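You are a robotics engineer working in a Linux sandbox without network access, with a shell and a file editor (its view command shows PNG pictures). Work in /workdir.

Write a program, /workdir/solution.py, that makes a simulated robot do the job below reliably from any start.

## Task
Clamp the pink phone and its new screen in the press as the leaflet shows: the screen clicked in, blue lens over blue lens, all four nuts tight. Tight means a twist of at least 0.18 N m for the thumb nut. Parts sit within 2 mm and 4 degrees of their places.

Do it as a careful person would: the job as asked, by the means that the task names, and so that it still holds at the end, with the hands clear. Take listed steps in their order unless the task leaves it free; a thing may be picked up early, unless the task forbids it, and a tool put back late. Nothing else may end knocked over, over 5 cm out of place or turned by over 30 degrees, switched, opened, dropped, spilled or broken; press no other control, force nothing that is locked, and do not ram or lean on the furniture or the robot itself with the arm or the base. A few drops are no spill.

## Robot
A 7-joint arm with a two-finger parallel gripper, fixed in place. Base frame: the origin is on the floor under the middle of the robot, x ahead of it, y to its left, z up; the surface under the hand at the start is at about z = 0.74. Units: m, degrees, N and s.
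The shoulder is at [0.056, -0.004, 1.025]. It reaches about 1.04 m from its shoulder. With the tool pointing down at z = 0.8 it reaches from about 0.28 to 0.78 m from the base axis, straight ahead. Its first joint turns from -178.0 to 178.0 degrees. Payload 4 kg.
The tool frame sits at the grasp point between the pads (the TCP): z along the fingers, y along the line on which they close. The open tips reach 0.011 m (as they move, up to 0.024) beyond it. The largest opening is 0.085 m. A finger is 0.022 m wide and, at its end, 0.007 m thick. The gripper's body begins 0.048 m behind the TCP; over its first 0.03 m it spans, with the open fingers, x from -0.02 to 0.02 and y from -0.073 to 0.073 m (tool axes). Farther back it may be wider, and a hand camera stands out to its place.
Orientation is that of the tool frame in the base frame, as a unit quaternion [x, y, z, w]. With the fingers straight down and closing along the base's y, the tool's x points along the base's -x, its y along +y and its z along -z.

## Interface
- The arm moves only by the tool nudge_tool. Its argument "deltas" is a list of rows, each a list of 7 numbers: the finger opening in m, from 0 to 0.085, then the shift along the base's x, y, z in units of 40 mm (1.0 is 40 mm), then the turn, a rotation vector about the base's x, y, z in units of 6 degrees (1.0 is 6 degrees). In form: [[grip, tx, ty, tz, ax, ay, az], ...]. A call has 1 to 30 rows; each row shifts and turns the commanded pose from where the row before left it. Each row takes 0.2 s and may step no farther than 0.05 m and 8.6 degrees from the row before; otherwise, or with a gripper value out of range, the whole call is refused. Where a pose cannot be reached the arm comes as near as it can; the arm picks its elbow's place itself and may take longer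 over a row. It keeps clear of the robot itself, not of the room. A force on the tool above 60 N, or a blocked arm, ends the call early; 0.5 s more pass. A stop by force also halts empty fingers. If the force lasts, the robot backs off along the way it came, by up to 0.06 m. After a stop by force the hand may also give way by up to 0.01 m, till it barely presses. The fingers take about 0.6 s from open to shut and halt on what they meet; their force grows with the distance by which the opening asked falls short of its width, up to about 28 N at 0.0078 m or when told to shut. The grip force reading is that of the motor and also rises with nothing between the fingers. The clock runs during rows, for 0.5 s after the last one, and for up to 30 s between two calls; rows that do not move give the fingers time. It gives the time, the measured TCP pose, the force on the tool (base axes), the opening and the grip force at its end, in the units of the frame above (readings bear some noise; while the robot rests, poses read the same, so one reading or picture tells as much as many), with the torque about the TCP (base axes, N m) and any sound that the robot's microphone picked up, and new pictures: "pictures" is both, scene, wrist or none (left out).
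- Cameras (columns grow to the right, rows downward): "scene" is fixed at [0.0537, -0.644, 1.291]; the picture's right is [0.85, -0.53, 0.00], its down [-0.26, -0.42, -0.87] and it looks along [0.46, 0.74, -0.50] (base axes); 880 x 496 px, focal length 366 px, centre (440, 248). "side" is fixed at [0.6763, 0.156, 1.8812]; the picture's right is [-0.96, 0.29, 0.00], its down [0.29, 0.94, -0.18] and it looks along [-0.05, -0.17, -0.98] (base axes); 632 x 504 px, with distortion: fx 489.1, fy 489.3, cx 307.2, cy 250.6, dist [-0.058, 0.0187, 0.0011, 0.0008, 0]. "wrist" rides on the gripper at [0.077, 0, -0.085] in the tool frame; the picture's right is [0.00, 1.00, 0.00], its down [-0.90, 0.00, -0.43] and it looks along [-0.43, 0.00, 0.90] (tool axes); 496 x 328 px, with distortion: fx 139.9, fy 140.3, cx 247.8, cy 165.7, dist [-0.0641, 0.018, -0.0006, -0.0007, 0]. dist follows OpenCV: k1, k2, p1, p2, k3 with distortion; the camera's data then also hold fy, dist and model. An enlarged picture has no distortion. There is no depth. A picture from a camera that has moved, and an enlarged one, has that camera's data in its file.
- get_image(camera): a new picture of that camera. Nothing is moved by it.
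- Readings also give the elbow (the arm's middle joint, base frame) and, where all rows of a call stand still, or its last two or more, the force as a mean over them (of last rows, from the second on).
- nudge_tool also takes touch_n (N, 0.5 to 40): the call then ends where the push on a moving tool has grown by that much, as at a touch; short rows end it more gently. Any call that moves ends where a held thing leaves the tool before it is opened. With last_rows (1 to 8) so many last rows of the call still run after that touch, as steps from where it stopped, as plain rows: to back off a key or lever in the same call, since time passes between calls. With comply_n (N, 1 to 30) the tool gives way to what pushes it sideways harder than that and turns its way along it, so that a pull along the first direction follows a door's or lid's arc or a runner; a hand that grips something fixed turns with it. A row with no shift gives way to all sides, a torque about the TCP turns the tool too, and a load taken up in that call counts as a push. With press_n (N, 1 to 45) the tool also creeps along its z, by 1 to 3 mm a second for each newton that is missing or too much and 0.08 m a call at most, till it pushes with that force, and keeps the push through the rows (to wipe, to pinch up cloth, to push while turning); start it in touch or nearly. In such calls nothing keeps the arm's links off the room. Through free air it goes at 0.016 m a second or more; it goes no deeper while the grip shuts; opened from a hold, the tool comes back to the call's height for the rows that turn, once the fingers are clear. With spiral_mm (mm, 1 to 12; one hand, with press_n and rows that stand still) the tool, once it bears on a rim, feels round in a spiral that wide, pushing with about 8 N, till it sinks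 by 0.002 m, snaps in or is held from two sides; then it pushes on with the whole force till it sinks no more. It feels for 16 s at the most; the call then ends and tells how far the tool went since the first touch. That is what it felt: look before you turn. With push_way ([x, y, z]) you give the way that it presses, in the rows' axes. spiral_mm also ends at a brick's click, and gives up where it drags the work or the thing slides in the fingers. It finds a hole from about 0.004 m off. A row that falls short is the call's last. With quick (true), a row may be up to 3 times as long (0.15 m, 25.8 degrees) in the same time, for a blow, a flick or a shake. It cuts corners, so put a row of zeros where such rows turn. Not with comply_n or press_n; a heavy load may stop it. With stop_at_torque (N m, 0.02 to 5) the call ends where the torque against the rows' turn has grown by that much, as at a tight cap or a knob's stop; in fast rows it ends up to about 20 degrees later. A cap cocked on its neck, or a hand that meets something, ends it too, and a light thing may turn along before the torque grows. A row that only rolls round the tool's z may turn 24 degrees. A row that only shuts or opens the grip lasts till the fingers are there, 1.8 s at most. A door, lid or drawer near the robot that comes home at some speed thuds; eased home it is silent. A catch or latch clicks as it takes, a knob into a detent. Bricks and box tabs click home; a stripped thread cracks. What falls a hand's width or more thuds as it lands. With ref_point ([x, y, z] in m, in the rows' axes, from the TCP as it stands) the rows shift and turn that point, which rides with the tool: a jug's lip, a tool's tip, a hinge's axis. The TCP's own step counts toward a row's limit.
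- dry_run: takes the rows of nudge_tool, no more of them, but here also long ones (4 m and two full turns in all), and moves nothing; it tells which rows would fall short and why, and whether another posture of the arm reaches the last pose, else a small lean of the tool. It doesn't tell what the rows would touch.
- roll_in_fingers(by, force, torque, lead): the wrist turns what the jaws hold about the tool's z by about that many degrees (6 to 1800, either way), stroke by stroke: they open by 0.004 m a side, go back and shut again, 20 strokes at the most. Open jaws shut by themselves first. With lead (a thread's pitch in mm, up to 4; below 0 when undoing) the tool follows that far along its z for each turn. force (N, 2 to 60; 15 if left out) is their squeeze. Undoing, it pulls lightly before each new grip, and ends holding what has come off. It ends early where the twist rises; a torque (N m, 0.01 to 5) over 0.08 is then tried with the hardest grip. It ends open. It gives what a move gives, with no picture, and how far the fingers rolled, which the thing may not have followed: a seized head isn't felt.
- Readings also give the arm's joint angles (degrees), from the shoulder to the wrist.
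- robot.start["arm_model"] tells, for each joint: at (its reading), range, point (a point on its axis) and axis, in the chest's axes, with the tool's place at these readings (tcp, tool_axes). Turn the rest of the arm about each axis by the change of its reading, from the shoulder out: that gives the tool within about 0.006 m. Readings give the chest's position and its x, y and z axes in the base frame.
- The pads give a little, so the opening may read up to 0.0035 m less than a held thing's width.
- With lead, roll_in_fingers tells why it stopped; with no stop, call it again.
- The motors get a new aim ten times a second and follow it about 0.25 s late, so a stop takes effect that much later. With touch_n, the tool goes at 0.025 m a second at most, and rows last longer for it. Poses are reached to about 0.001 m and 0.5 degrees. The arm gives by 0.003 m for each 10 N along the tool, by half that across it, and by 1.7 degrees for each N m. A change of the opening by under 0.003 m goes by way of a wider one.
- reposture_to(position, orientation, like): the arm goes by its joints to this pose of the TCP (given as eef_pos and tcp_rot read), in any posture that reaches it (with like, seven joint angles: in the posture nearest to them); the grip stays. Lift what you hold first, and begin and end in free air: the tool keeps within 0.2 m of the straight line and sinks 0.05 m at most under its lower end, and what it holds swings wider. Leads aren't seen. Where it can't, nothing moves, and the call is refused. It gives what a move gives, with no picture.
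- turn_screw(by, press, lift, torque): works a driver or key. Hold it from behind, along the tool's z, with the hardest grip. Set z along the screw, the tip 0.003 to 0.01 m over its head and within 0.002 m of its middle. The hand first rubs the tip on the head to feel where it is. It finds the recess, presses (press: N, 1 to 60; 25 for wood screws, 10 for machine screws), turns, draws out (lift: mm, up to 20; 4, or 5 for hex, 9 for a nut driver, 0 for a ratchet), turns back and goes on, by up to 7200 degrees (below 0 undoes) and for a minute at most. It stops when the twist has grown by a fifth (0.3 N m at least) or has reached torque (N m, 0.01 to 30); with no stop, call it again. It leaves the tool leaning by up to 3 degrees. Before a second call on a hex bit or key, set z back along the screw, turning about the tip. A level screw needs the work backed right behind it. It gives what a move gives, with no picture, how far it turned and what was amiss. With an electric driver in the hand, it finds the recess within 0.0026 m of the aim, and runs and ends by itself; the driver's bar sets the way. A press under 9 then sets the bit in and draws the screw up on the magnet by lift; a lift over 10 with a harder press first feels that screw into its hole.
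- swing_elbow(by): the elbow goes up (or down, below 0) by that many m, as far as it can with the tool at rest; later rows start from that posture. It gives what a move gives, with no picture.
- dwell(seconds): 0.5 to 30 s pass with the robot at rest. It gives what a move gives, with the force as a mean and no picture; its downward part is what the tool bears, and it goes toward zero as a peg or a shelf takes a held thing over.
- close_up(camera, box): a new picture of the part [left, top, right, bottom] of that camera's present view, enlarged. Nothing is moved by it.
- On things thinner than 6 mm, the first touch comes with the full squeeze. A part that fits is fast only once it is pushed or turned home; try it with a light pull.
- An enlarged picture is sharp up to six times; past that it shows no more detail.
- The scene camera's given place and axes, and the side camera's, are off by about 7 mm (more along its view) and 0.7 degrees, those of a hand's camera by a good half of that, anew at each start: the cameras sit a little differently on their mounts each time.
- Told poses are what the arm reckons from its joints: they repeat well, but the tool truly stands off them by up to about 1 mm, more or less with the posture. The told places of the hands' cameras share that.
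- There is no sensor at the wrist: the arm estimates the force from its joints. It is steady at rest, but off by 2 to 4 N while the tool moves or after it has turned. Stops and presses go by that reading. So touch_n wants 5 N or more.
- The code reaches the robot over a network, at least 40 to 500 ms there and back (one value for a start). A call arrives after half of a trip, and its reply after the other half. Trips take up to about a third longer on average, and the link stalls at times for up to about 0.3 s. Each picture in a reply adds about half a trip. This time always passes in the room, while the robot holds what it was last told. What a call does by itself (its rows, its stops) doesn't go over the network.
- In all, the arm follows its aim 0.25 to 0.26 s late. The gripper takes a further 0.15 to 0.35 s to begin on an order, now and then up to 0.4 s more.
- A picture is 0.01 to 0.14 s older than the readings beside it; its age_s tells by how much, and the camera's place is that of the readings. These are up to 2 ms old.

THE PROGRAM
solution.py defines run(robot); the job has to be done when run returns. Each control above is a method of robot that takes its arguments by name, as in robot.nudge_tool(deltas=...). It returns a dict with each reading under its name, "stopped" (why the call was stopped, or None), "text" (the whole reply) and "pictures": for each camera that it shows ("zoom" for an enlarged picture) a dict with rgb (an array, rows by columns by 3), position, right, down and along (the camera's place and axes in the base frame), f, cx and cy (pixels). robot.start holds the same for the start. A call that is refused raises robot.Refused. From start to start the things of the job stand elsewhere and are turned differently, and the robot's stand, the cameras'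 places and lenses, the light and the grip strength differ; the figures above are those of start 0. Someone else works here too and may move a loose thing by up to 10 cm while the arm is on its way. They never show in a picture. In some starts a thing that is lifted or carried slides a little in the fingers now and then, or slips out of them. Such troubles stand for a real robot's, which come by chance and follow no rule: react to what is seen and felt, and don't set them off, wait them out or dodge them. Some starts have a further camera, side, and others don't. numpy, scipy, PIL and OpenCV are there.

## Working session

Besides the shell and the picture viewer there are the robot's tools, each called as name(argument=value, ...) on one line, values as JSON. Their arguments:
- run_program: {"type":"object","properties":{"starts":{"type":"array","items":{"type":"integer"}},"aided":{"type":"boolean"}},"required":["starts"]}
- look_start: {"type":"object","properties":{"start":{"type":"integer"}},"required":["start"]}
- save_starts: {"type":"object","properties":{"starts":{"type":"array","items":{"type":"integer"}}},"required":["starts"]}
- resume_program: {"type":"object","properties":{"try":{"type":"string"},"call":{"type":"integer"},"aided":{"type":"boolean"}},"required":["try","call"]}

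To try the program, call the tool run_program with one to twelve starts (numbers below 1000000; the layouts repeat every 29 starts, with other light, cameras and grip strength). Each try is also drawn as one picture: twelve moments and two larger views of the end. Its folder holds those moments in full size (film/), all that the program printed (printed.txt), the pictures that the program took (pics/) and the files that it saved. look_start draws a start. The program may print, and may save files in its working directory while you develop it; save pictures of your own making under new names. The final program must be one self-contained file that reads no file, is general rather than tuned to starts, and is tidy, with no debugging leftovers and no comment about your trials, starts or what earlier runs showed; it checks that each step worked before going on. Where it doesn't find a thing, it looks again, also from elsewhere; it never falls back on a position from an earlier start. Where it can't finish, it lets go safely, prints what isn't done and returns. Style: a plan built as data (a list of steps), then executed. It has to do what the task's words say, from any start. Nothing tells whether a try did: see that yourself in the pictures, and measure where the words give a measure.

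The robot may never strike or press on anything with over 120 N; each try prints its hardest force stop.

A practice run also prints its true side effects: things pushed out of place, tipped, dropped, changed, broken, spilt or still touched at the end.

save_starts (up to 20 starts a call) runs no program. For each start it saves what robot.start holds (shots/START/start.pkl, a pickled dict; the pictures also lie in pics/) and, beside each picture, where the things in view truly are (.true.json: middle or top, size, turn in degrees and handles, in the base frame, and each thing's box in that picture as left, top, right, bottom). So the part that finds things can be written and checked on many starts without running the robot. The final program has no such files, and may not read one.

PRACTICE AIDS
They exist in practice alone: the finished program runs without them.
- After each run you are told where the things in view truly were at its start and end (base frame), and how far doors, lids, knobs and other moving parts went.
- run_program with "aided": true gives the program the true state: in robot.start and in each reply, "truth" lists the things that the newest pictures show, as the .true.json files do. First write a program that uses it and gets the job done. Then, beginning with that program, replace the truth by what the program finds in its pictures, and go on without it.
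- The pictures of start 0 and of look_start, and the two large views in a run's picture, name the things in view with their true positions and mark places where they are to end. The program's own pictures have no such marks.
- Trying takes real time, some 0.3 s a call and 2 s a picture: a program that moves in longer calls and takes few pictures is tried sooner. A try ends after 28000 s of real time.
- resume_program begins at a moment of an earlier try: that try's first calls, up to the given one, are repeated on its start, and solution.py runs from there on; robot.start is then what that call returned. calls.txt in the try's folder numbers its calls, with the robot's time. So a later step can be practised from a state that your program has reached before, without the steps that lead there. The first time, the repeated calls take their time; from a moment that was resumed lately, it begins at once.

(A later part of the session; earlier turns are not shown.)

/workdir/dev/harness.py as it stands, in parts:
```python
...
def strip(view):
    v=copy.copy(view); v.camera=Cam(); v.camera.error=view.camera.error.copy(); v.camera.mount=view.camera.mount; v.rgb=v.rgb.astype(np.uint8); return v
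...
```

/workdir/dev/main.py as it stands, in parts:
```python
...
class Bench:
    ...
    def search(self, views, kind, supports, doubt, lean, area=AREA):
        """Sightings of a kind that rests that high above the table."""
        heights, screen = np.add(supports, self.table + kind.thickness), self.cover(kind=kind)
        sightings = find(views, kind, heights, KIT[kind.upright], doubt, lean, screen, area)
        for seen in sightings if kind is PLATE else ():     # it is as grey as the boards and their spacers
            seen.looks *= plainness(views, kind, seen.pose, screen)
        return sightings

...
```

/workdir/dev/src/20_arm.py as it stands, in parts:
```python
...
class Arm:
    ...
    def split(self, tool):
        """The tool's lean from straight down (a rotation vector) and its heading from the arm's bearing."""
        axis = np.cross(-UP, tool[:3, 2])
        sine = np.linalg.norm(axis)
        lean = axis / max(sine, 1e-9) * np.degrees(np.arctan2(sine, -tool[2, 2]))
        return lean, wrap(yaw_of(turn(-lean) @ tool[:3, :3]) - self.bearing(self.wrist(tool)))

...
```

View /workdir/runs/030_start16/film.png

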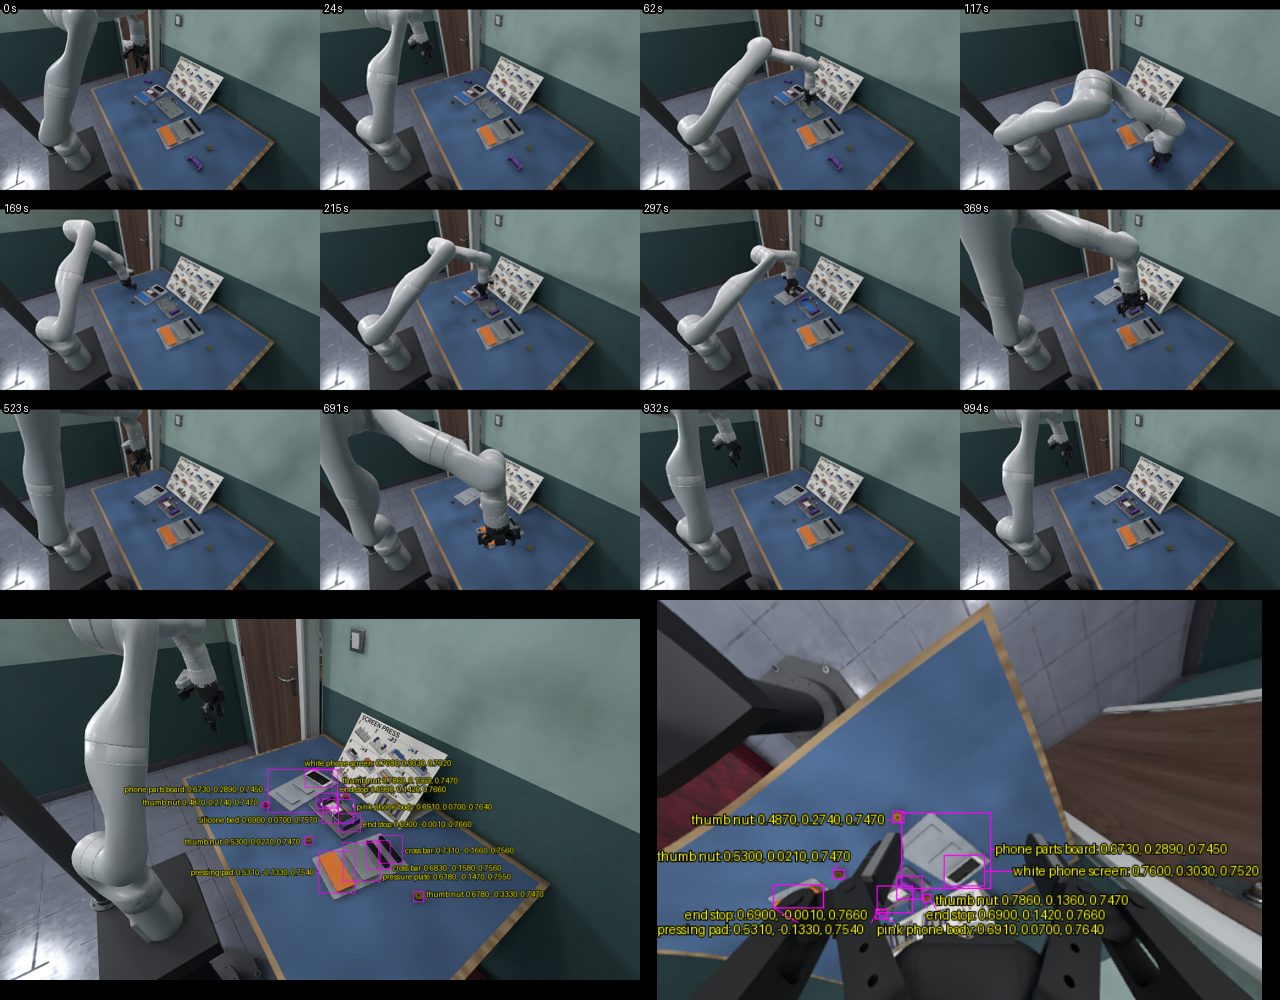

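View /workdir/runs/030_start24/film.png

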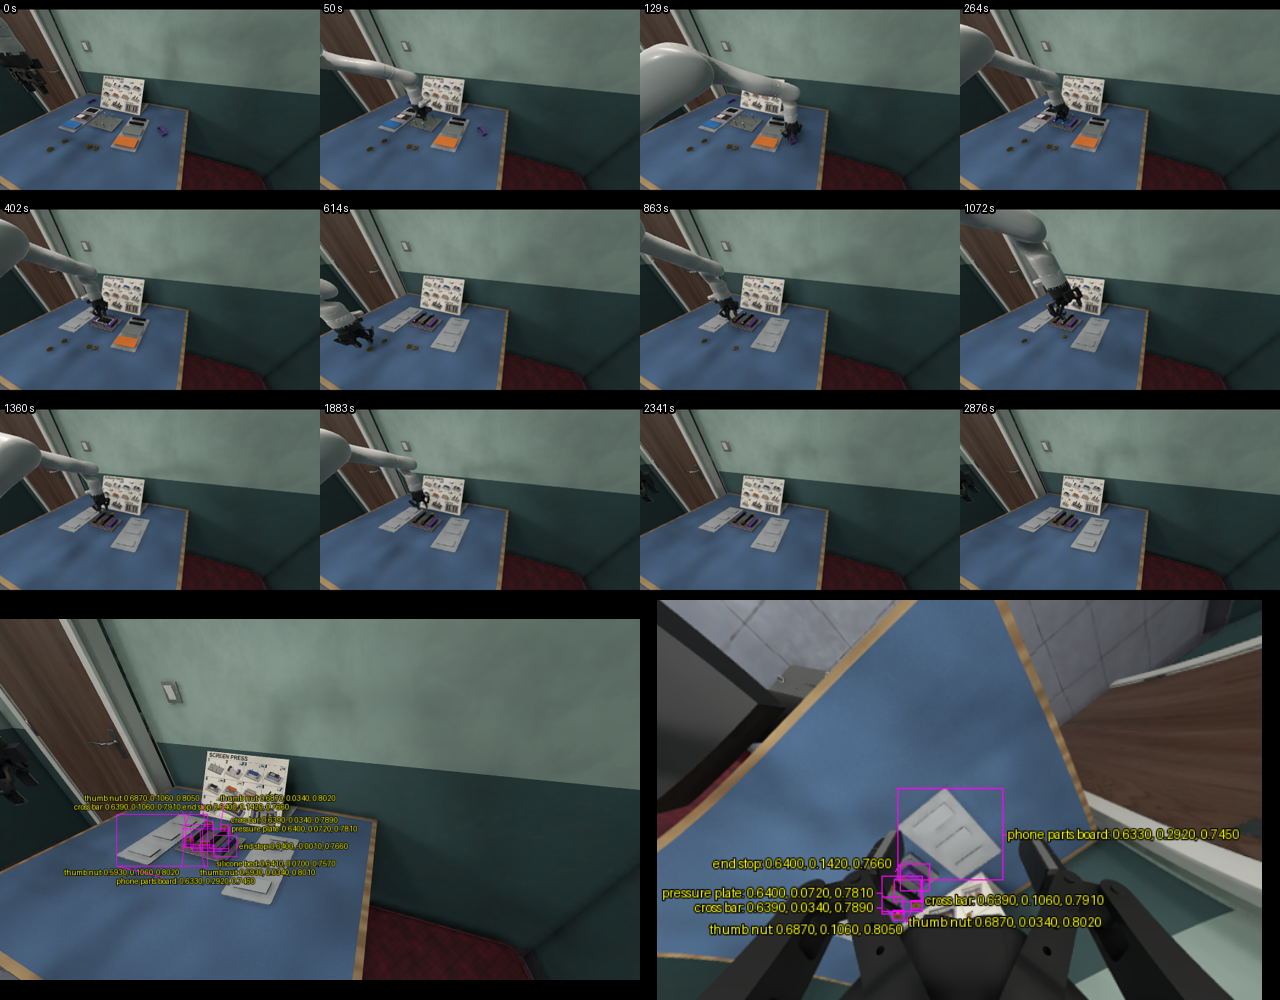

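```bash
cd /workdir/runs; cat 0*/trace.txt | grep -o "'heard': [^}]*" | sed 's/[0-9.]\+/N/g' | sort | uniq -c | sort -rn | head -20; grep -h "^heard" 02[6-9]*/trace.txt | cut -c1-200 | sort | uniq -c | sort -rn | head -30; grep -n -B6 -A3 "pop" 02[0-9]*/trace.txt | cut -c1-220 | head -90
```

```text
    349 'heard': 'snap'
    286 'heard': 'pop'
      8 'heard': 'pop','fingers rolled': N,'strokes': N
      5 'heard': 'snap','fingers rolled': N,'strokes': N
     19 heard 
     10 heard snap
      2 heard snappopsnappopsnappopsnappopsnappopsnap
      2 heard snappopsnappopsnap
      2 heard snappopsnap
      1 heard snappopsnappopsnappopsnappopsnappopsnappopsnappopsnappopsnappopsnappopsnappopsnappopsnappopsnappopsnappopsnap
      1 heard snappopsnappopsnappopsnappopsnappopsnappopsnappopsnappopsnappopsnappopsnappopsnappopsnappopsnappopsnap
      1 heard snappopsnappopsnappopsnappopsnappopsnappopsnappopsnappopsnappopsnappopsnap
      1 heard snappopsnappopsnappopsnappopsnappopsnappopsnap
      1 heard snappopsnappopsnappopsnap
021_start0/trace.txt-1228-770 nudge delta=1 t=1315.4 p=[0.6865,-0.0657,0.861] F=[-1.3,1.5,0.1] w=0.0389 j=[10,56,39,58,-33,75,-155]  
021_start0/trace.txt-1229-771 nudge delta=25 t=1321.0 p=[0.6864,-0.0658,0.8401] F=[0.4,2.0,-0.6] w=0.0389 j=[-6,54,-1,59,1,67,6]  
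021_start0/trace.txt-1230-772 nudge delta=1 t=1321.8 p=[0.6864,-0.0656,0.8403] F=[0.8,1.1,-0.2] w=0.0389 j=[-6,54,0,59,1,67,6]  
021_start0/trace.txt-1231-773 nudge delta=1 t=1322.7 p=[0.6864,-0.0656,0.8402] F=[1.0,1.9,-0.7] w=0.0389 j=[-6,54,0,59,1,67,6]  
021_start0/trace.txt-1232-774 nudge delta=7 touch=10 t=1324.7 p=[0.6862,-0.0654,0.819] F=[-1.3,-1.1,0.9] w=0.0389 j=[-6,55,0,60,1,64,6]  
021_start0/trace.txt-1233-775 nudge delta=1 touch=10 t=1325.5 p=[0.6863,-0.0654,0.8196] F=[1.1,0.2,-1.5] w=0.0389 j=[-6,55,0,60,1,64,6]  
021_start0/trace.txt:1234:776 roll_ by=720 lead=1.0 torqu=0.06 t=1332.9 p=[0.6872,-0.0659,0.8194] F=[-1.1,0.7,-0.6] w=0.024 j=[6,57,28,60,-25,68,-105] it has come off its thread and is still held {'heard': 'pop','fingers
021_start0/trace.txt-1235-777 nudge delta=4 t=1334.3 p=[0.687,-0.0656,0.8498] F=[0.1,-0.3,-1.2] w=0.0392 j=[6,55,28,59,-24,71,-105]  {'heard': 'snap'}
021_start0/trace.txt-1236- > feel_top [[686.9 -65.4 807.8] -89.9] 0.0080
021_start0/trace.txt-1237-778 nudge delta=3 t=1336.0 p=[0.6869,-0.0657,0.8488] F=[0.1,-0.4,-2.3] w=0.0 j=[6,55,28,59,-24,71,-105]  
021_start0/trace.txt-1238-779 nudge delta=2 touch=10 t=1337.0 p=[0.6867,-0.0658,0.8427] F=[2.6,1.5,2.3] w=0.0 j=[6,56,28,59,-24,71,-105]  
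021_start0/trace.txt:1239:780 nudge delta=25 touch=6 t=1341.3 p=[0.6871,-0.0652,0.8307] F=[-2.3,-1.5,-1.2] w=0.0 j=[6,56,28,60,-24,69,-105] row 18: TOUCH {'heard': 'pop'}
021_start0/trace.txt-1240-781 nudge delta=12 touch=6 t=1343.1 p=[0.687,-0.0652,0.8307] F=[0.4,2.0,1.3] w=0.0 j=[6,56,28,60,-24,69,-105] row 6: TOUCH {'heard': 'snap'}
021_start0/trace.txt:1241:782 nudge delta=4 t=1344.5 p=[0.687,-0.0652,0.8604] F=[2.1,1.3,-1.8] w=0.0 j=[6,54,28,58,-24,73,-106]  {'heard': 'pop'}
021_start0/trace.txt-1242- < feel_top -0.0009
021_start0/trace.txt-1243-783 nudge delta=1 t=1346.0 p=[0.6871,-0.0651,0.8604] F=[0.5,1.3,-1.8] w=0.0389 j=[6,55,28,58,-24,73,-106]  
021_start0/trace.txt-1244-784 nudge delta=18 t=1350.2 p=[0.6865,-0.0656,0.8392] F=[0.3,1.2,0.6] w=0.0389 j=[-6,54,0,59,0,67,6]  
--
021_start0/trace.txt-1248-788 nudge delta=1 touch=10 t=1354.8 p=[0.6874,-0.0654,0.8198] F=[0.3,0.4,-1.6] w=0.0389 j=[-6,55,0,60,0,65,6]  
021_start0/trace.txt-1249-789 roll_ by=720 lead=1.0 torqu=0.06 t=1359.2 p=[0.6872,-0.0662,0.8202] F=[0.9,0.0,-2.0] w=0.0251 j=[-4,55,4,60,-4,64,-8] it has come off its thread and is still held {'fingers rolled': 17.0,'st
021_start0/trace.txt-1250-790 nudge delta=4 t=1360.7 p=[0.6868,-0.0664,0.8504] F=[0.1,1.1,-2.1] w=0.0392 j=[-4,53,4,59,-4,68,-8]  {'heard': 'snap'}
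021_start0/trace.txt-1251- > feel_top [[686.9 -65.4 807.8] -89.9] 0.0080
021_start0/trace.txt-1252-791 nudge delta=3 t=1362.3 p=[0.6868,-0.0664,0.8505] F=[0.2,1.9,-2.3] w=0.0 j=[-4,53,4,59,-4,68,-8]  
021_start0/trace.txt-1253-792 nudge delta=2 touch=10 t=1363.3 p=[0.6879,-0.0653,0.8431] F=[-1.0,-0.6,1.3] w=0.0 j=[-5,54,4,58,-4,68,-8]  
021_start0/trace.txt:1254:793 nudge delta=25 touch=6 t=1367.5 p=[0.6872,-0.0649,0.8304] F=[-0.6,0.6,1.1] w=0.0 j=[-4,55,4,59,-4,66,-8] row 17: TOUCH {'heard': 'pop'}
021_start0/trace.txt-1255-794 nudge delta=11 touch=6 t=1369.0 p=[0.6872,-0.0649,0.8304] F=[-0.5,0.5,1.9] w=0.0 j=[-4,55,4,59,-4,66,-8] row 4: TOUCH 
021_start0/trace.txt-1256-795 nudge delta=4 t=1370.4 p=[0.6876,-0.0651,0.8607] F=[-0.9,1.2,-1.2] w=0.0 j=[-5,53,4,57,-4,70,-8]  
021_start0/trace.txt-1257- < feel_top -0.0012
--
021_start0/trace.txt-1502-1008 nudge delta=4 t=1723.7 p=[0.687,-0.0658,0.8503] F=[-1.8,2.2,-2.5] w=0.0392 j=[-4,53,6,58,-5,68,-8]  
021_start0/trace.txt-1503- > feel_top [[686.9 -65.4 807.8] -89.9] 0.0080
021_start0/trace.txt-1504-1009 nudge delta=3 t=1725.3 p=[0.6868,-0.0657,0.8493] F=[-3.0,3.2,-1.8] w=0.0 j=[-4,53,6,58,-5,68,-8]  
021_start0/trace.txt-1505-1010 nudge delta=2 touch=10 t=1726.3 p=[0.6864,-0.0654,0.8424] F=[4.1,-0.8,1.6] w=0.0 j=[-3,54,6,59,-5,67,-8]  
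021_start0/trace.txt-1506-1011 nudge delta=25 touch=6 t=1730.5 p=[0.6868,-0.0654,0.8302] F=[0.9,0.5,1.2] w=0.0 j=[-3,55,6,60,-5,66,-8] row 18: TOUCH 
021_start0/trace.txt-1507-1012 nudge delta=11 touch=6 t=1732.5 p=[0.6868,-0.0654,0.8302] F=[-2.8,-0.3,-0.8] w=0.0 j=[-3,54,6,60,-5,66,-8] row 7: TOUCH {'heard': 'snap'}
021_start0/trace.txt:1508:1013 nudge delta=4 t=1733.9 p=[0.6865,-0.0655,0.8602] F=[-2.1,-1.9,-1.3] w=0.0 j=[-3,53,6,58,-5,69,-8]  {'heard': 'pop'}
021_start0/trace.txt-1509- < feel_top -0.0014
021_start0/trace.txt-1510-!! run down nut 1: the nut does not come tight
021_start0/trace.txt-1511- > recover
--
021_start0/trace.txt-1586-1080 nudge delta=1 touch=10 t=1836.1 p=[0.6872,-0.0653,0.8188] F=[1.3,1.6,2.4] w=0.0389 j=[-5,55,2,60,-2,64,8]  
021_start0/trace.txt-1587-1081 roll_ by=720 lead=1.0 torqu=0.06 t=1840.5 p=[0.6873,-0.0662,0.8191] F=[2.7,0.3,0.9] w=0.0259 j=[-3,55,6,60,-6,64,-8] it has come off its thread and is still held {'fingers rolled': 17.0,'st
021_start0/trace.txt-1588-1082 nudge delta=4 t=1842.0 p=[0.6874,-0.0661,0.8498] F=[2.0,0.0,-1.5] w=0.0389 j=[-3,53,6,59,-5,68,-7]  {'heard': 'snap'}
021_start0/trace.txt-1589- > feel_top [[686.9 -65.4 807.8] -89.9] 0.0080
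021_start0/trace.txt-1590-1083 nudge delta=3 t=1843.6 p=[0.6874,-0.066,0.8495] F=[1.6,1.1,-0.8] w=0.0 j=[-3,53,6,59,-5,68,-7]  
021_start0/trace.txt-1591-1084 nudge delta=2 touch=10 t=1844.6 p=[0.6869,-0.0657,0.8425] F=[-0.3,2.2,2.2] w=0.0 j=[-3,54,6,58,-6,68,-7]  
021_start0/trace.txt:1592:1085 nudge delta=25 touch=6 t=1849.2 p=[0.6869,-0.065,0.8302] F=[1.7,-1.7,1.3] w=0.0 j=[-3,55,6,59,-6,66,-7] row 20: TOUCH {'heard': 'pop'}
021_start0/trace.txt-1593-1086 nudge delta=11 touch=6 t=1850.7 p=[0.6869,-0.065,0.8302] F=[-2.1,0.1,-0.6] w=0.0 j=[-3,55,6,59,-6,66,-7] row 4: TOUCH 
021_start0/trace.txt-1594-1087 nudge delta=4 t=1852.1 p=[0.6867,-0.0653,0.8602] F=[-2.2,1.5,-1.8] w=0.0 j=[-3,53,6,57,-5,70,-8]  
021_start0/trace.txt-1595- < feel_top -0.0014
--
021_start0/trace.txt-1678-1160 nudge delta=4 t=1977.7 p=[0.6877,-0.0657,0.8503] F=[-0.5,1.0,-3.2] w=0.0392 j=[-5,54,3,58,-2,69,6]  
021_start0/trace.txt-1679- > feel_top [[686.9 -65.4 807.8] -89.9] 0.0080
021_start0/trace.txt-1680-1161 nudge delta=3 t=1979.5 p=[0.6877,-0.0657,0.8494] F=[0.8,0.7,0.0] w=0.0 j=[-5,54,3,58,-2,69,6]  
021_start0/trace.txt-1681-1162 nudge delta=2 touch=10 t=1980.5 p=[0.6864,-0.0654,0.8423] F=[-2.0,2.1,-0.9] w=0.0 j=[-5,54,2,59,-2,67,6]  
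021_start0/trace.txt-1682-1163 nudge delta=25 touch=6 t=1984.7 p=[0.6868,-0.0652,0.8301] F=[0.8,-0.7,1.7] w=0.0 j=[-5,55,2,60,-2,66,6] row 18: TOUCH 
021_start0/trace.txt-1683-1164 nudge delta=11 touch=6 t=1986.7 p=[0.6867,-0.0651,0.8301] F=[-1.3,-1.3,0.5] w=0.0 j=[-5,55,2,60,-2,66,6] row 7: TOUCH {'heard': 'snap'}
021_start0/trace.txt:1684:1165 nudge delta=4 t=1988.1 p=[0.6863,-0.0652,0.8597] F=[-3.8,-0.3,-2.0] w=0.0 j=[-5,53,2,58,-2,69,6]  {'heard': 'pop'}
021_start0/trace.txt-1685- < feel_top -0.0015
021_start0/trace.txt-1686-!! run down nut 1: the nut does not come tight
021_start0/trace.txt-1687- > recover
--
021_start0/trace.txt-1840-1300 nudge delta=4 t=2207.4 p=[0.6858,-0.0657,0.8494] F=[-0.3,0.8,-3.5] w=0.0389 j=[-4,53,4,58,-3,68,6]  
021_start0/trace.txt-1841- > feel_top [[686.9 -65.4 807.8] -89.9] 0.0080
021_start0/trace.txt-1842-1301 nudge delta=3 t=2209.1 p=[0.6863,-0.0657,0.8495] F=[-1.2,1.1,-3.3] w=0.0 j=[-4,53,4,58,-3,68,6]  
021_start0/trace.txt-1843-1302 nudge delta=2 touch=10 t=2210.1 p=[0.688,-0.0655,0.843] F=[0.9,-1.3,2.5] w=0.0 j=[-4,54,4,58,-3,68,6]  
021_start0/trace.txt-1844-1303 nudge delta=25 touch=6 t=2214.1 p=[0.6876,-0.0656,0.8298] F=[-0.5,-0.7,2.6] w=0.0 j=[-4,55,4,59,-3,66,6] row 17: TOUCH 
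021_start0/trace.txt-1845-1304 nudge delta=11 touch=6 t=2216.3 p=[0.6876,-0.0658,0.8298] F=[0.2,-1.1,-3.4] w=0.0 j=[-4,55,4,59,-3,66,6] row 8: TOUCH {'heard': 'snap'}
021_start0/trace.txt:1846:1305 nudge delta=4 t=2217.8 p=[0.6872,-0.066,0.86] F=[0.4,1.9,-3.7] w=0.0 j=[-4,53,4,57,-3,70,6]  {'heard': 'pop'}
021_start0/trace.txt-1847- < feel_top -0.0018
021_start0/trace.txt-1848-1306 nudge delta=1 t=2219.0 p=[0.6873,-0.0659,0.8601] F=[-0.2,0.7,-3.6] w=0.0389 j=[-4,53,4,57,-3,70,6]  
021_start0/trace.txt-1849-1307 nudge delta=3 t=2220.2 p=[0.687,-0.0654,0.8382] F=[0.2,-0.6,-2.1] w=0.0389 j=[-5,54,3,59,-3,67,8]  
--
021_start0/trace.txt-2101-1525 roll_ by=720 lead=1.0 torqu=0.06 t=2576.9 p=[0.6868,-0.0661,0.8185] F=[-1.6,0.1,1.3] w=0.0259 j=[-5,55,4,60,-4,64,7] it has come off its thread and is still held {'fingers rolled': 1.0,'str
021_start0/trace.txt-2102-1526 nudge delta=4 t=2578.3 p=[0.6875,-0.0659,0.8485] F=[-2.1,1.5,-0.3] w=0.0397 j=[-5,53,4,59,-3,68,7]  
021_start0/trace.txt-2103- > feel_top [[686.9 -65.4 807.8] -89.9] 0.0080
021_start0/trace.txt-2104-1527 nudge delta=3 t=2580.1 p=[0.6875,-0.0658,0.8482] F=[-0.8,2.6,-0.3] w=0.0 j=[-5,53,4,59,-3,68,7]  
021_start0/trace.txt-2105-1528 nudge delta=1 touch=10 t=2580.9 p=[0.6861,-0.0653,0.8434] F=[-1.2,-1.4,0.0] w=0.0 j=[-4,54,4,59,-3,67,7]  
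021_start0/trace.txt-2106-1529 nudge delta=25 touch=6 t=2585.4 p=[0.6861,-0.0656,0.8297] F=[0.5,-1.7,1.7] w=0.0 j=[-5,54,4,60,-3,66,7] row 19: TOUCH {'heard': 'snap'}
021_start0/trace.txt:2107:1530 nudge delta=11 touch=6 t=2587.4 p=[0.686,-0.0656,0.8297] F=[1.7,1.1,-1.7] w=0.0 j=[-5,54,4,60,-3,66,7] row 7: TOUCH {'heard': 'pop'}
021_start0/trace.txt-2108-1531 nudge delta=4 t=2588.8 p=[0.6866,-0.0658,0.8599] F=[-2.4,1.6,-3.2] w=0.0 j=[-4,53,4,57,-3,70,7]  
021_start0/trace.txt-2109- < feel_top -0.0019
021_start0/trace.txt-2110-1532 nudge delta=1 t=2590.0 p=[0.6866,-0.0657,0.8597] F=[-3.0,1.4,-1.1] w=0.0389 j=[-4,53,4,57,-3,70,7]  
--
021_start0/trace.txt-2192-1604 roll_ by=720 lead=1.0 torqu=0.06 t=2711.2 p=[0.687,-0.066,0.8182] F=[3.4,0.9,-1.2] w=0.024 j=[-3,55,7,60,-6,64,-7] it has come off its thread and is still held {'fingers rolled': 17.0,'stro
021_start0/trace.txt-2193-1605 nudge delta=4 t=2712.6 p=[0.6862,-0.066,0.8481] F=[0.5,1.0,-0.7] w=0.0392 j=[-3,53,7,59,-6,68,-8]  
021_start0/trace.txt-2194- > feel_top [[686.9 -65.4 807.8] -89.9] 0.0080
021_start0/trace.txt-2195-1606 nudge delta=3 t=2714.6 p=[0.6869,-0.066,0.8483] F=[0.9,-0.1,-1.3] w=0.0 j=[-3,54,7,59,-6,68,-8]  
021_start0/trace.txt-2196-1607 nudge delta=1 touch=10 t=2715.5 p=[0.6874,-0.065,0.8437] F=[-0.2,-0.3,1.8] w=0.0 j=[-3,54,7,59,-6,68,-8]  
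021_start0/trace.txt-2197-1608 nudge delta=25 touch=6 t=2720.0 p=[0.6879,-0.0653,0.8293] F=[-0.8,-0.6,0.1] w=0.0 j=[-3,55,7,59,-6,66,-8] row 19: TOUCH {'heard': 'snap'}
```

```bash
cd /workdir/dev; cat pack.py body_t.py; sed -n 150,200p harness.py; cat ../runs/030_start23/pics/$(ls ../runs/030_start23/pics | grep zoom.json | sed -n 20p); ls ../runs/030_start23/film
```

```text
"""pack.py BODY_FILE : solution.py = main + harness + the given dev body, in one file"""
import sys
body=open(sys.argv[1]).read()
out=f'''import sys, types
for name, source in (("main", {open('/workdir/dev/main.py').read()!r}), ("harness", {open('/workdir/dev/harness.py').read()!r})):
    sys.modules[name] = types.ModuleType(name)
    exec(compile(source, name + ".py", "exec"), vars(sys.modules[name]))
import main
from harness import *
{body}
def run(robot):
    return practise(robot) if robot.start.get("truth") else main.run(robot)
'''
open('/workdir/solution.py','w').write(out)
def nearest(w,kind):
    return min((p for p in w.bench.loose if p.kind is kind),key=lambda p:np.linalg.norm(p.pose[:2,3]-w.arm.shoulder[:2]))
def mess_roll(w,px,kind,roll,lean):
    part=nearest(w,kind); keep=kind.rolls,kind.lean,kind.grips
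    kind.rolls,kind.lean=roll,lean
    kind.grips=tuple(g for g in kind.grips if g[0]%180==90)
    try:
        for _ in range(3):
            g=w.any_grip(part,0.003)
            if w.pick(part,g): break
        w.put_aside(); part.fit=0.0
    finally: kind.rolls,kind.lean,kind.grips=keep
    w.recover()
def mess_beside(w,px,kind,rng):
    b=w.bench; hw=kind.outline[:,1].max(); spots=[]
    for g in (rng.uniform(0.002,0.005),):
        for s in (-1,1):
            spots+=[level(s*(0.113+hw+g),rng.uniform(-0.02,0.02),kind.thickness+0.003,90+y) for y in (0,180)]
        spots+=[level(rng.uniform(-0.04,0.04),-(0.062+hw+g),kind.thickness+0.003,y) for y in (0,180)]
    rng.shuffle(spots)
    spots=[b.press@s for s in spots]
    part=nearest(w,kind)
    spots=[s for s in spots if b.clearance([shifted(s,-UP*0.017)],kind.boxes,part)>0.001 and b.on_table(s)] 
    goal=w.fetch(kind,spots[:1]+[spots[0]@level(yaw=180)])
    tool=goal@inverse(w.in_hand)
    w.travel(shifted(tool,UP*0.03)); w.arm.lower(tool[2,3],0.003); w.let_go(); w.recover()
def practise(robot):
    main.ATTEMPTS=4
    w,px=steps(robot,last=0)
    rng=np.random.default_rng(int(abs(px.start['pictures']['scene']['position'][0])*1e6))
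    def go(*idx):
        for i in idx:
            px.say(f'== {i} {PLAN[i][0]}')
            if not carry_out(px,w,*PLAN[i]): print('FAILED at',i); carry_out(px,w,'let go',Worker.recover); return False
            save(w,px,i+1)
        return True
    def mess(name,f,*a):
        px.say('== mess',name)
        try: f(w,px,*a)
        except Exception as e:
            px.say('!! mess failed',traceback.format_exc()); print('mess',name,'failed',str(e)[:60]); carry_out(px,w,'rec',Worker.recover)
        print(name,[key(p.kind) for p in w.bench.loose if p.kind in FALLEN])
    def biased(w,px):
        lu=Worker.line_up; bias=level(rng.choice([-1,1])*rng.uniform(0.0011,0.0018))
        def line_up(self,place,rise):
            return lu(self,bias@place if self.held.kind is PLATE else place,rise)
        Worker.line_up=line_up
    if not go(1,2,3,4,5,6): return
    mess('plate',mess_beside,PLATE,rng); biased(w,px)
    if not go(7): return
    mess('bar',mess_beside,BAR,rng)
    if not go(8,9): return
    mess('nut',mess_roll,NUT,(88.0,-88.0),-35)
    if any(p.kind is NUT_ON_RIM for p in w.bench.loose): mess('nut2',mess_roll,NUT_ON_RIM,(80.0,),-30)
    if go(10,11,12,13,14,15):
        out=[]
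        for nut in [p for p in w.bench.seated if p.kind is NUT]:
            w.reach_nut(nut); o=w.arm.grip; w.arm.set_grip(0.0); t0=w.arm.reading['torque'][2]; row=[]
            for _ in range(8):
                w.arm.line(screwed(w.arm.aim,3)); row.append((round(w.arm.reading['torque'][2]-t0,2),round(w.arm.opening*1e3,1)))
            w.arm.set_grip(o); px.say('CHECK',row); out.append(max(abs(t) for t,_ in row))
        print('ALL DONE',out); go(16)
    scene(w,px,r=45)
                    i=int(np.clip((st['at']-now)/0.2,0,min(len(rows),26))); g=rows[0][0]; st['at']=None
                    st['count'][st['key']]=st['count'].get(st['key'],0)+1
                    tail=(rows[i:i+3]+[[0]*7]*4)[:4]; wide=min(0.085,w.width+0.008)
                    raw.nudge_tool(deltas=rows[:i]+[[wide,*r[1:]] for r in tail]); px.n+=1
                    r=dict(raw.nudge_tool(deltas=[[g,0,0,0,0,0,0]]*4)); r['stopped']='stopped in row 1: the held thing left the tool'
                    px.say('   DROP',w.held.kind.name,r['eef_pos']); return r
                return raw.nudge_tool(**k)
        px.r=R()
    return prepare
def no_screwing():
    PLAN[10:]=[(f'set nut {n}',Worker.seat,NUT,level(*s,NUT_SET),STUD_HEIGHT) for n,s in enumerate(STUDS,1)]
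{"position": [0.4273, -0.2777, 1.1702], "right": [0.7861, -0.5927, 0.1754], "down": [-0.6037, -0.6758, 0.4228], "along": [-0.132, -0.4383, -0.8891], "f": 199.5, "cx": 246.9, "cy": 258.3, "age_s": 0.045}00_0s.png
01_52s.png
02_175s.png
03_277s.png
04_427s.png
05_658s.png
06_1023s.png
07_1277s.png
08_1645s.png
09_2023s.png
10_2756s.png
11_3200s.png
```

```bash
cd /workdir/runs; python3 - <<'E'
import glob,re
for f in sorted(glob.glob('02[3-9]_start*/trace.txt')):
    step='';sub='';out=[]
    for l in open(f):
        if l.startswith('=='): step=l.split()[1]
        if l.startswith(' > '): sub=l.split()[1]
        m=re.search(r"'heard': ('[^']*'|\[.*?\])",l)
        if m: out.append(f"{m[1].strip(chr(39))}@{step}:{sub[:5]}:{l.split()[1][:4]}")
    if len(out)>1: print(f.split('/')[0],' '.join(out)[:900])
E
```

```text
023_start10 snap@5:coax:nudg pop@nuts,:seen_:nudg snap@nuts,:seen_:nudg pop@nuts,:seen_:nudg snap@nuts,:seen_:nudg pop@nuts,:seen_:nudg snap@nuts,:seen_:nudg pop@nuts,:seen_:nudg snap@nuts,:seen_:nudg pop@nuts,:seen_:nudg snap@nuts,:seen_:nudg pop@nuts,:seen_:nudg snap@nuts,:seen_:nudg pop@nuts,:seen_:nudg snap@nuts,:seen_:nudg pop@nuts,:seen_:nudg snap@nuts,:seen_:nudg
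023_start14 snap@5:coax:nudg pop@8:line_:nudg snap@8:let_g:nudg pop@nuts,:seen_:nudg snap@nuts,:seen_:nudg pop@nuts,:seen_:nudg snap@nuts,:seen_:nudg pop@nuts,:seen_:nudg snap@nuts,:seen_:nudg pop@nuts,:seen_:nudg snap@nuts,:seen_:nudg pop@nuts,:seen_:nudg snap@nuts,:seen_:nudg pop@nuts,:seen_:nudg snap@nuts,:seen_:nudg pop@nuts,:seen_:nudg snap@nuts,:seen_:nudg
023_start2 snap@5:coax:nudg pop@9:line_:nudg snap@9:let_g:nudg pop@nuts,:seen_:nudg snap@nuts,:seen_:nudg pop@nuts,:seen_:nudg snap@nuts,:seen_:nudg pop@nuts,:seen_:nudg snap@nuts,:seen_:nudg pop@nuts,:seen_:nudg snap@nuts,:seen_:nudg pop@nuts,:seen_:nudg snap@nuts,:seen_:nudg pop@nuts,:seen_:nudg snap@nuts,:seen_:nudg
023_start6 snap@5:coax:nudg pop@nuts,:seen_:nudg snap@nuts,:seen_:nudg pop@nuts,:seen_:nudg snap@nuts,:seen_:nudg pop@nuts,:seen_:nudg snap@nuts,:seen_:nudg pop@nuts,:seen_:nudg snap@nuts,:seen_:nudg pop@nuts,:seen_:nudg snap@nuts,:seen_:nudg pop@nuts,:seen_:nudg snap@nuts,:seen_:nudg pop@nuts,:seen_:nudg snap@nuts,:seen_:nudg pop@nuts,:seen_:nudg snap@nuts,:seen_:nudg pop@nuts,:seen_:nudg snap@nuts,:seen_:nudg pop@nuts,:seen_:nudg snap@nuts,:seen_:nudg pop@nuts,:seen_:nudg snap@nuts,:seen_:nudg pop@nuts,:seen_:nudg snap@nuts,:seen_:nudg pop@nuts,:seen_:nudg snap@nuts,:seen_:nudg pop@nuts,:seen_:nudg snap@nuts,:seen_:nudg pop@nuts,:seen_:nudg snap@nuts,:seen_:nudg pop@nuts,:seen_:nudg snap@nuts,:seen_:nudg pop@nuts,:seen_:nudg snap@nuts,:seen_:nudg pop@nuts,:seen_:nudg snap@nuts,:seen_:nudg
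023_start7 snap@5:coax:nudg pop@8:line_:nudg snap@8:let_g:nudg pop@nuts,:seen_:roll snap@nuts,:seen_:roll pop@nuts,:seen_:nudg snap@nuts,:seen_:nudg pop@nuts,:seen_:nudg snap@nuts,:seen_:nudg pop@nuts,:seen_:nudg snap@nuts,:seen_:nudg pop@nuts,:seen_:nudg snap@nuts,:seen_:nudg pop@nuts,:seen_:nudg snap@nuts,:seen_:nudg pop@nuts,:seen_:nudg snap@nuts,:seen_:nudg pop@nuts,:seen_:nudg snap@nuts,:seen_:nudg pop@nuts,:seen_:nudg snap@nuts,:seen_:nudg pop@nuts,:seen_:nudg snap@nuts,:seen_:nudg pop@nuts,:seen_:nudg snap@nuts,:seen_:nudg pop@nuts,:seen_:nudg snap@nuts,:seen_:nudg pop@nuts,:seen_:nudg snap@nuts,:seen_:nudg pop@nuts,:seen_:nudg snap@nuts,:seen_:nudg pop@nuts,:seen_:nudg snap@nuts,:seen_:nudg pop@nuts,:seen_:nudg snap@nuts,:seen_:nudg
026_start41 snap@5:coax:nudg pop@8:line_:nudg snap@8:let_g:nudg pop@14:twist:nudg snap@14:twist:nudg
026_start42 snap@5:coax:nudg pop@14:twist:nudg snap@14:twist:nudg pop@14:twist:nudg snap@14:twist:nudg pop@14:twist:nudg snap@14:twist:nudg pop@14:twist:nudg snap@14:twist:nudg pop@14:twist:nudg snap@14:twist:nudg pop@14:twist:nudg snap@14:twist:nudg pop@14:twist:nudg snap@14:twist:nudg pop@14:twist:nudg snap@14:twist:nudg pop@14:twist:nudg snap@14:twist:nudg pop@14:twist:nudg snap@14:twist:nudg pop@14:twist:nudg snap@14:twist:nudg pop@14:twist:nudg snap@14:twist:nudg pop@14:twist:nudg snap@14:twist:nudg pop@14:twist:nudg snap@14:twist:nudg
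026_start58 snap@5:coax:nudg pop@8:line_:nudg snap@8:let_g:nudg pop@9:line_:nudg snap@9:let_g:nudg pop@14:twist:nudg snap@14:twist:nudg pop@14:twist:nudg snap@14:twist:nudg pop@14:twist:nudg snap@14:twist:nudg pop@14:twist:nudg snap@14:twist:nudg pop@14:twist:nudg snap@14:twist:nudg pop@14:twist:nudg snap@14:twist:nudg pop@14:twist:nudg snap@14:twist:nudg pop@14:twist:nudg snap@14:twist:nudg pop@14:twist:nudg snap@14:twist:nudg pop@14:twist:nudg snap@14:twist:nudg pop@14:twist:nudg snap@14:twist:nudg pop@14:twist:nudg snap@14:twist:nudg pop@14:twist:nudg snap@14:twist:nudg
026_start59 snap@5:coax:nudg pop@8:line_:nudg snap@8:let_g:nudg pop@14:twist:nudg snap@14:twist:nudg pop@14:twist:nudg snap@14:twist:nudg
026_start61 snap@5:coax:nudg pop@14:twist:nudg snap@14:twist:nudg pop@14:twist:nudg snap@14:twist:nudg
026_start62 snap@5:coax:nudg pop@8:line_:nudg snap@8:let_g:nudg pop@14:twist:nudg snap@14:twist:nudg pop@14:twist:nudg snap@14:twist:nudg pop@14:twist:nudg snap@14:twist:nudg pop@14:twist:nudg snap@14:twist:nudg
026_start63 snap@5:coax:nudg pop@14:twist:nudg snap@14:twist:nudg pop@14:twist:nudg snap@14:twist:nudg pop@14:twist:nudg snap@14:twist:nudg pop@14:twist:nudg snap@14:twist:nudg pop@14:twist:nudg snap@14:twist:nudg pop@14:twist:nudg snap@14:twist:nudg
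026_start64 snap@5:coax:nudg pop@8:feel_:nudg snap@8:feel_:nudg pop@14:twist:nudg snap@14:twist:nudg pop@14:twist:nudg snap@14:twist:nudg pop@14:twist:nudg snap@14:twist:nudg pop@14:twist:nudg snap@14:twist:nudg pop@14:twist:nudg snap@14:twist:nudg pop@14:twist:nudg snap@14:twist:nudg pop@14:twist:nudg snap@14:twist:nudg pop@14:twist:nudg snap@14:twist:nudg pop@14:twist:nudg snap@14:twist:nudg
026_start65 snap@5:coax:nudg pop@14:twist:nudg snap@14:twist:nudg pop@14:twist:nudg snap@14:twist:nudg pop@14:twist:nudg snap@14:twist:nudg pop@14:twist:nudg snap@14:twist:nudg pop@14:twist:nudg snap@14:twist:nudg
027_start87 snap@5:coax:nudg pop@8:line_:nudg snap@8:let_g:nudg
027_start92 snap@5:coax:nudg pop@9:line_:nudg snap@9:let_g:nudg
028_start116 snap@5:coax:nudg pop@7:coax:nudg snap@7:coax:nudg pop@7:coax:nudg snap@7:coax:nudg pop@7:coax:nudg snap@7:coax:nudg pop@7:coax:nudg snap@7:coax:nudg pop@7:coax:nudg snap@7:coax:nudg pop@7:coax:nudg snap@7:coax:nudg pop@7:coax:nudg snap@7:coax:nudg pop@7:coax:nudg snap@7:coax:nudg pop@7:coax:nudg snap@7:coax:nudg pop@7:coax:nudg snap@7:coax:nudg
028_start97 snap@5:coax:nudg pop@7:coax:nudg snap@7:coax:nudg pop@7:coax:nudg snap@7:coax:nudg pop@7:coax:nudg snap@7:coax:nudg pop@7:coax:nudg snap@7:coax:nudg pop@7:coax:nudg snap@7:coax:nudg pop@7:coax:nudg snap@7:coax:nudg pop@7:coax:nudg snap@7:coax:nudg pop@7:coax:nudg snap@7:coax:nudg pop@7:coax:nudg snap@7:coax:nudg pop@7:coax:nudg snap@7:coax:nudg pop@7:coax:nudg snap@7:coax:nudg pop@7:coax:nudg snap@7:coax:nudg pop@7:coax:nudg snap@7:coax:nudg pop@7:coax:nudg snap@7:coax:nudg pop@7:coax:nudg snap@7:coax:nudg pop@7:coax:nudg snap@7:coax:nudg pop@7:coax:nudg snap@7:coax:nudg pop@7:coax:nudg snap@7:coax:nudg pop@7:coax:nudg snap@7:coax:nudg pop@7:coax:nudg snap@7:coax:nudg pop@7:coax:nudg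 snap@7:coax:nudg pop@7:coax:nudg snap@7:coax:nudg pop@7:coax:nudg snap@7:coax:nudg pop@7:coax:nudg snap@7:coax:nudg pop@7:coax:nudg snap@7:coax:nudg pop@7:coax:nudg snap@7:coax:nudg pop@7:coax:nudg snap@7:co
029_start117 snap@5:coax:nudg pop@14:twist:nudg snap@14:twist:nudg pop@14:twist:nudg snap@14:twist:nudg pop@14:twist:nudg snap@14:twist:nudg pop@14:twist:nudg snap@14:twist:nudg pop@14:twist:nudg snap@14:twist:nudg pop@14:twist:nudg snap@14:twist:nudg
029_start118 snap@5:coax:nudg pop@14:twist:nudg snap@14:twist:nudg pop@14:twist:nudg snap@14:twist:nudg pop@14:twist:nudg snap@14:twist:nudg pop@14:twist:nudg snap@14:twist:nudg pop@14:twist:nudg snap@14:twist:nudg pop@14:twist:nudg snap@14:twist:nudg pop@14:twist:nudg snap@14:twist:nudg pop@14:twist:nudg snap@14:twist:nudg pop@14:twist:nudg snap@14:twist:nudg pop@14:twist:nudg snap@14:twist:nudg pop@14:twist:nudg snap@14:twist:nudg
029_start122 snap@5:coax:nudg pop@14:twist:nudg snap@14:twist:nudg pop@14:twist:nudg snap@14:twist:nudg pop@14:twist:nudg snap@14:twist:nudg pop@14:twist:nudg snap@14:twist:nudg pop@14:twist:nudg snap@14:twist:nudg pop@14:twist:nudg snap@14:twist:nudg pop@14:twist:nudg snap@14:twist:nudg pop@14:twist:nudg snap@14:twist:nudg pop@14:twist:nudg snap@14:twist:nudg pop@14:twist:nudg snap@14:twist:nudg pop@15:twist:nudg snap@15:twist:nudg pop@15:twist:nudg snap@15:twist:nudg pop@15:twist:nudg snap@15:twist:nudg pop@15:twist:nudg snap@15:twist:nudg pop@15:twist:nudg snap@15:twist:nudg pop@15:twist:nudg snap@15:twist:nudg pop@15:twist:nudg snap@15:twist:nudg pop@15:twist:nudg snap@15:twist:nudg pop@15:twist:nudg snap@15:twist:nudg
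029_start124 snap@5:coax:nudg pop@14:twist:nudg snap@14:twist:nudg pop@14:twist:nudg snap@14:twist:nudg pop@14:twist:nudg snap@14:twist:nudg pop@14:twist:nudg snap@14:twist:nudg pop@14:twist:nudg snap@14:twist:nudg pop@14:twist:nudg snap@14:twist:nudg
029_start127 snap@5:coax:nudg pop@9:line_:nudg snap@9:let_g:nudg pop@14:twist:nudg snap@14:twist:nudg pop@14:twist:nudg snap@14:twist:nudg pop@14:twist:nudg snap@14:twist:nudg pop@14:twist:nudg snap@14:twist:nudg
```

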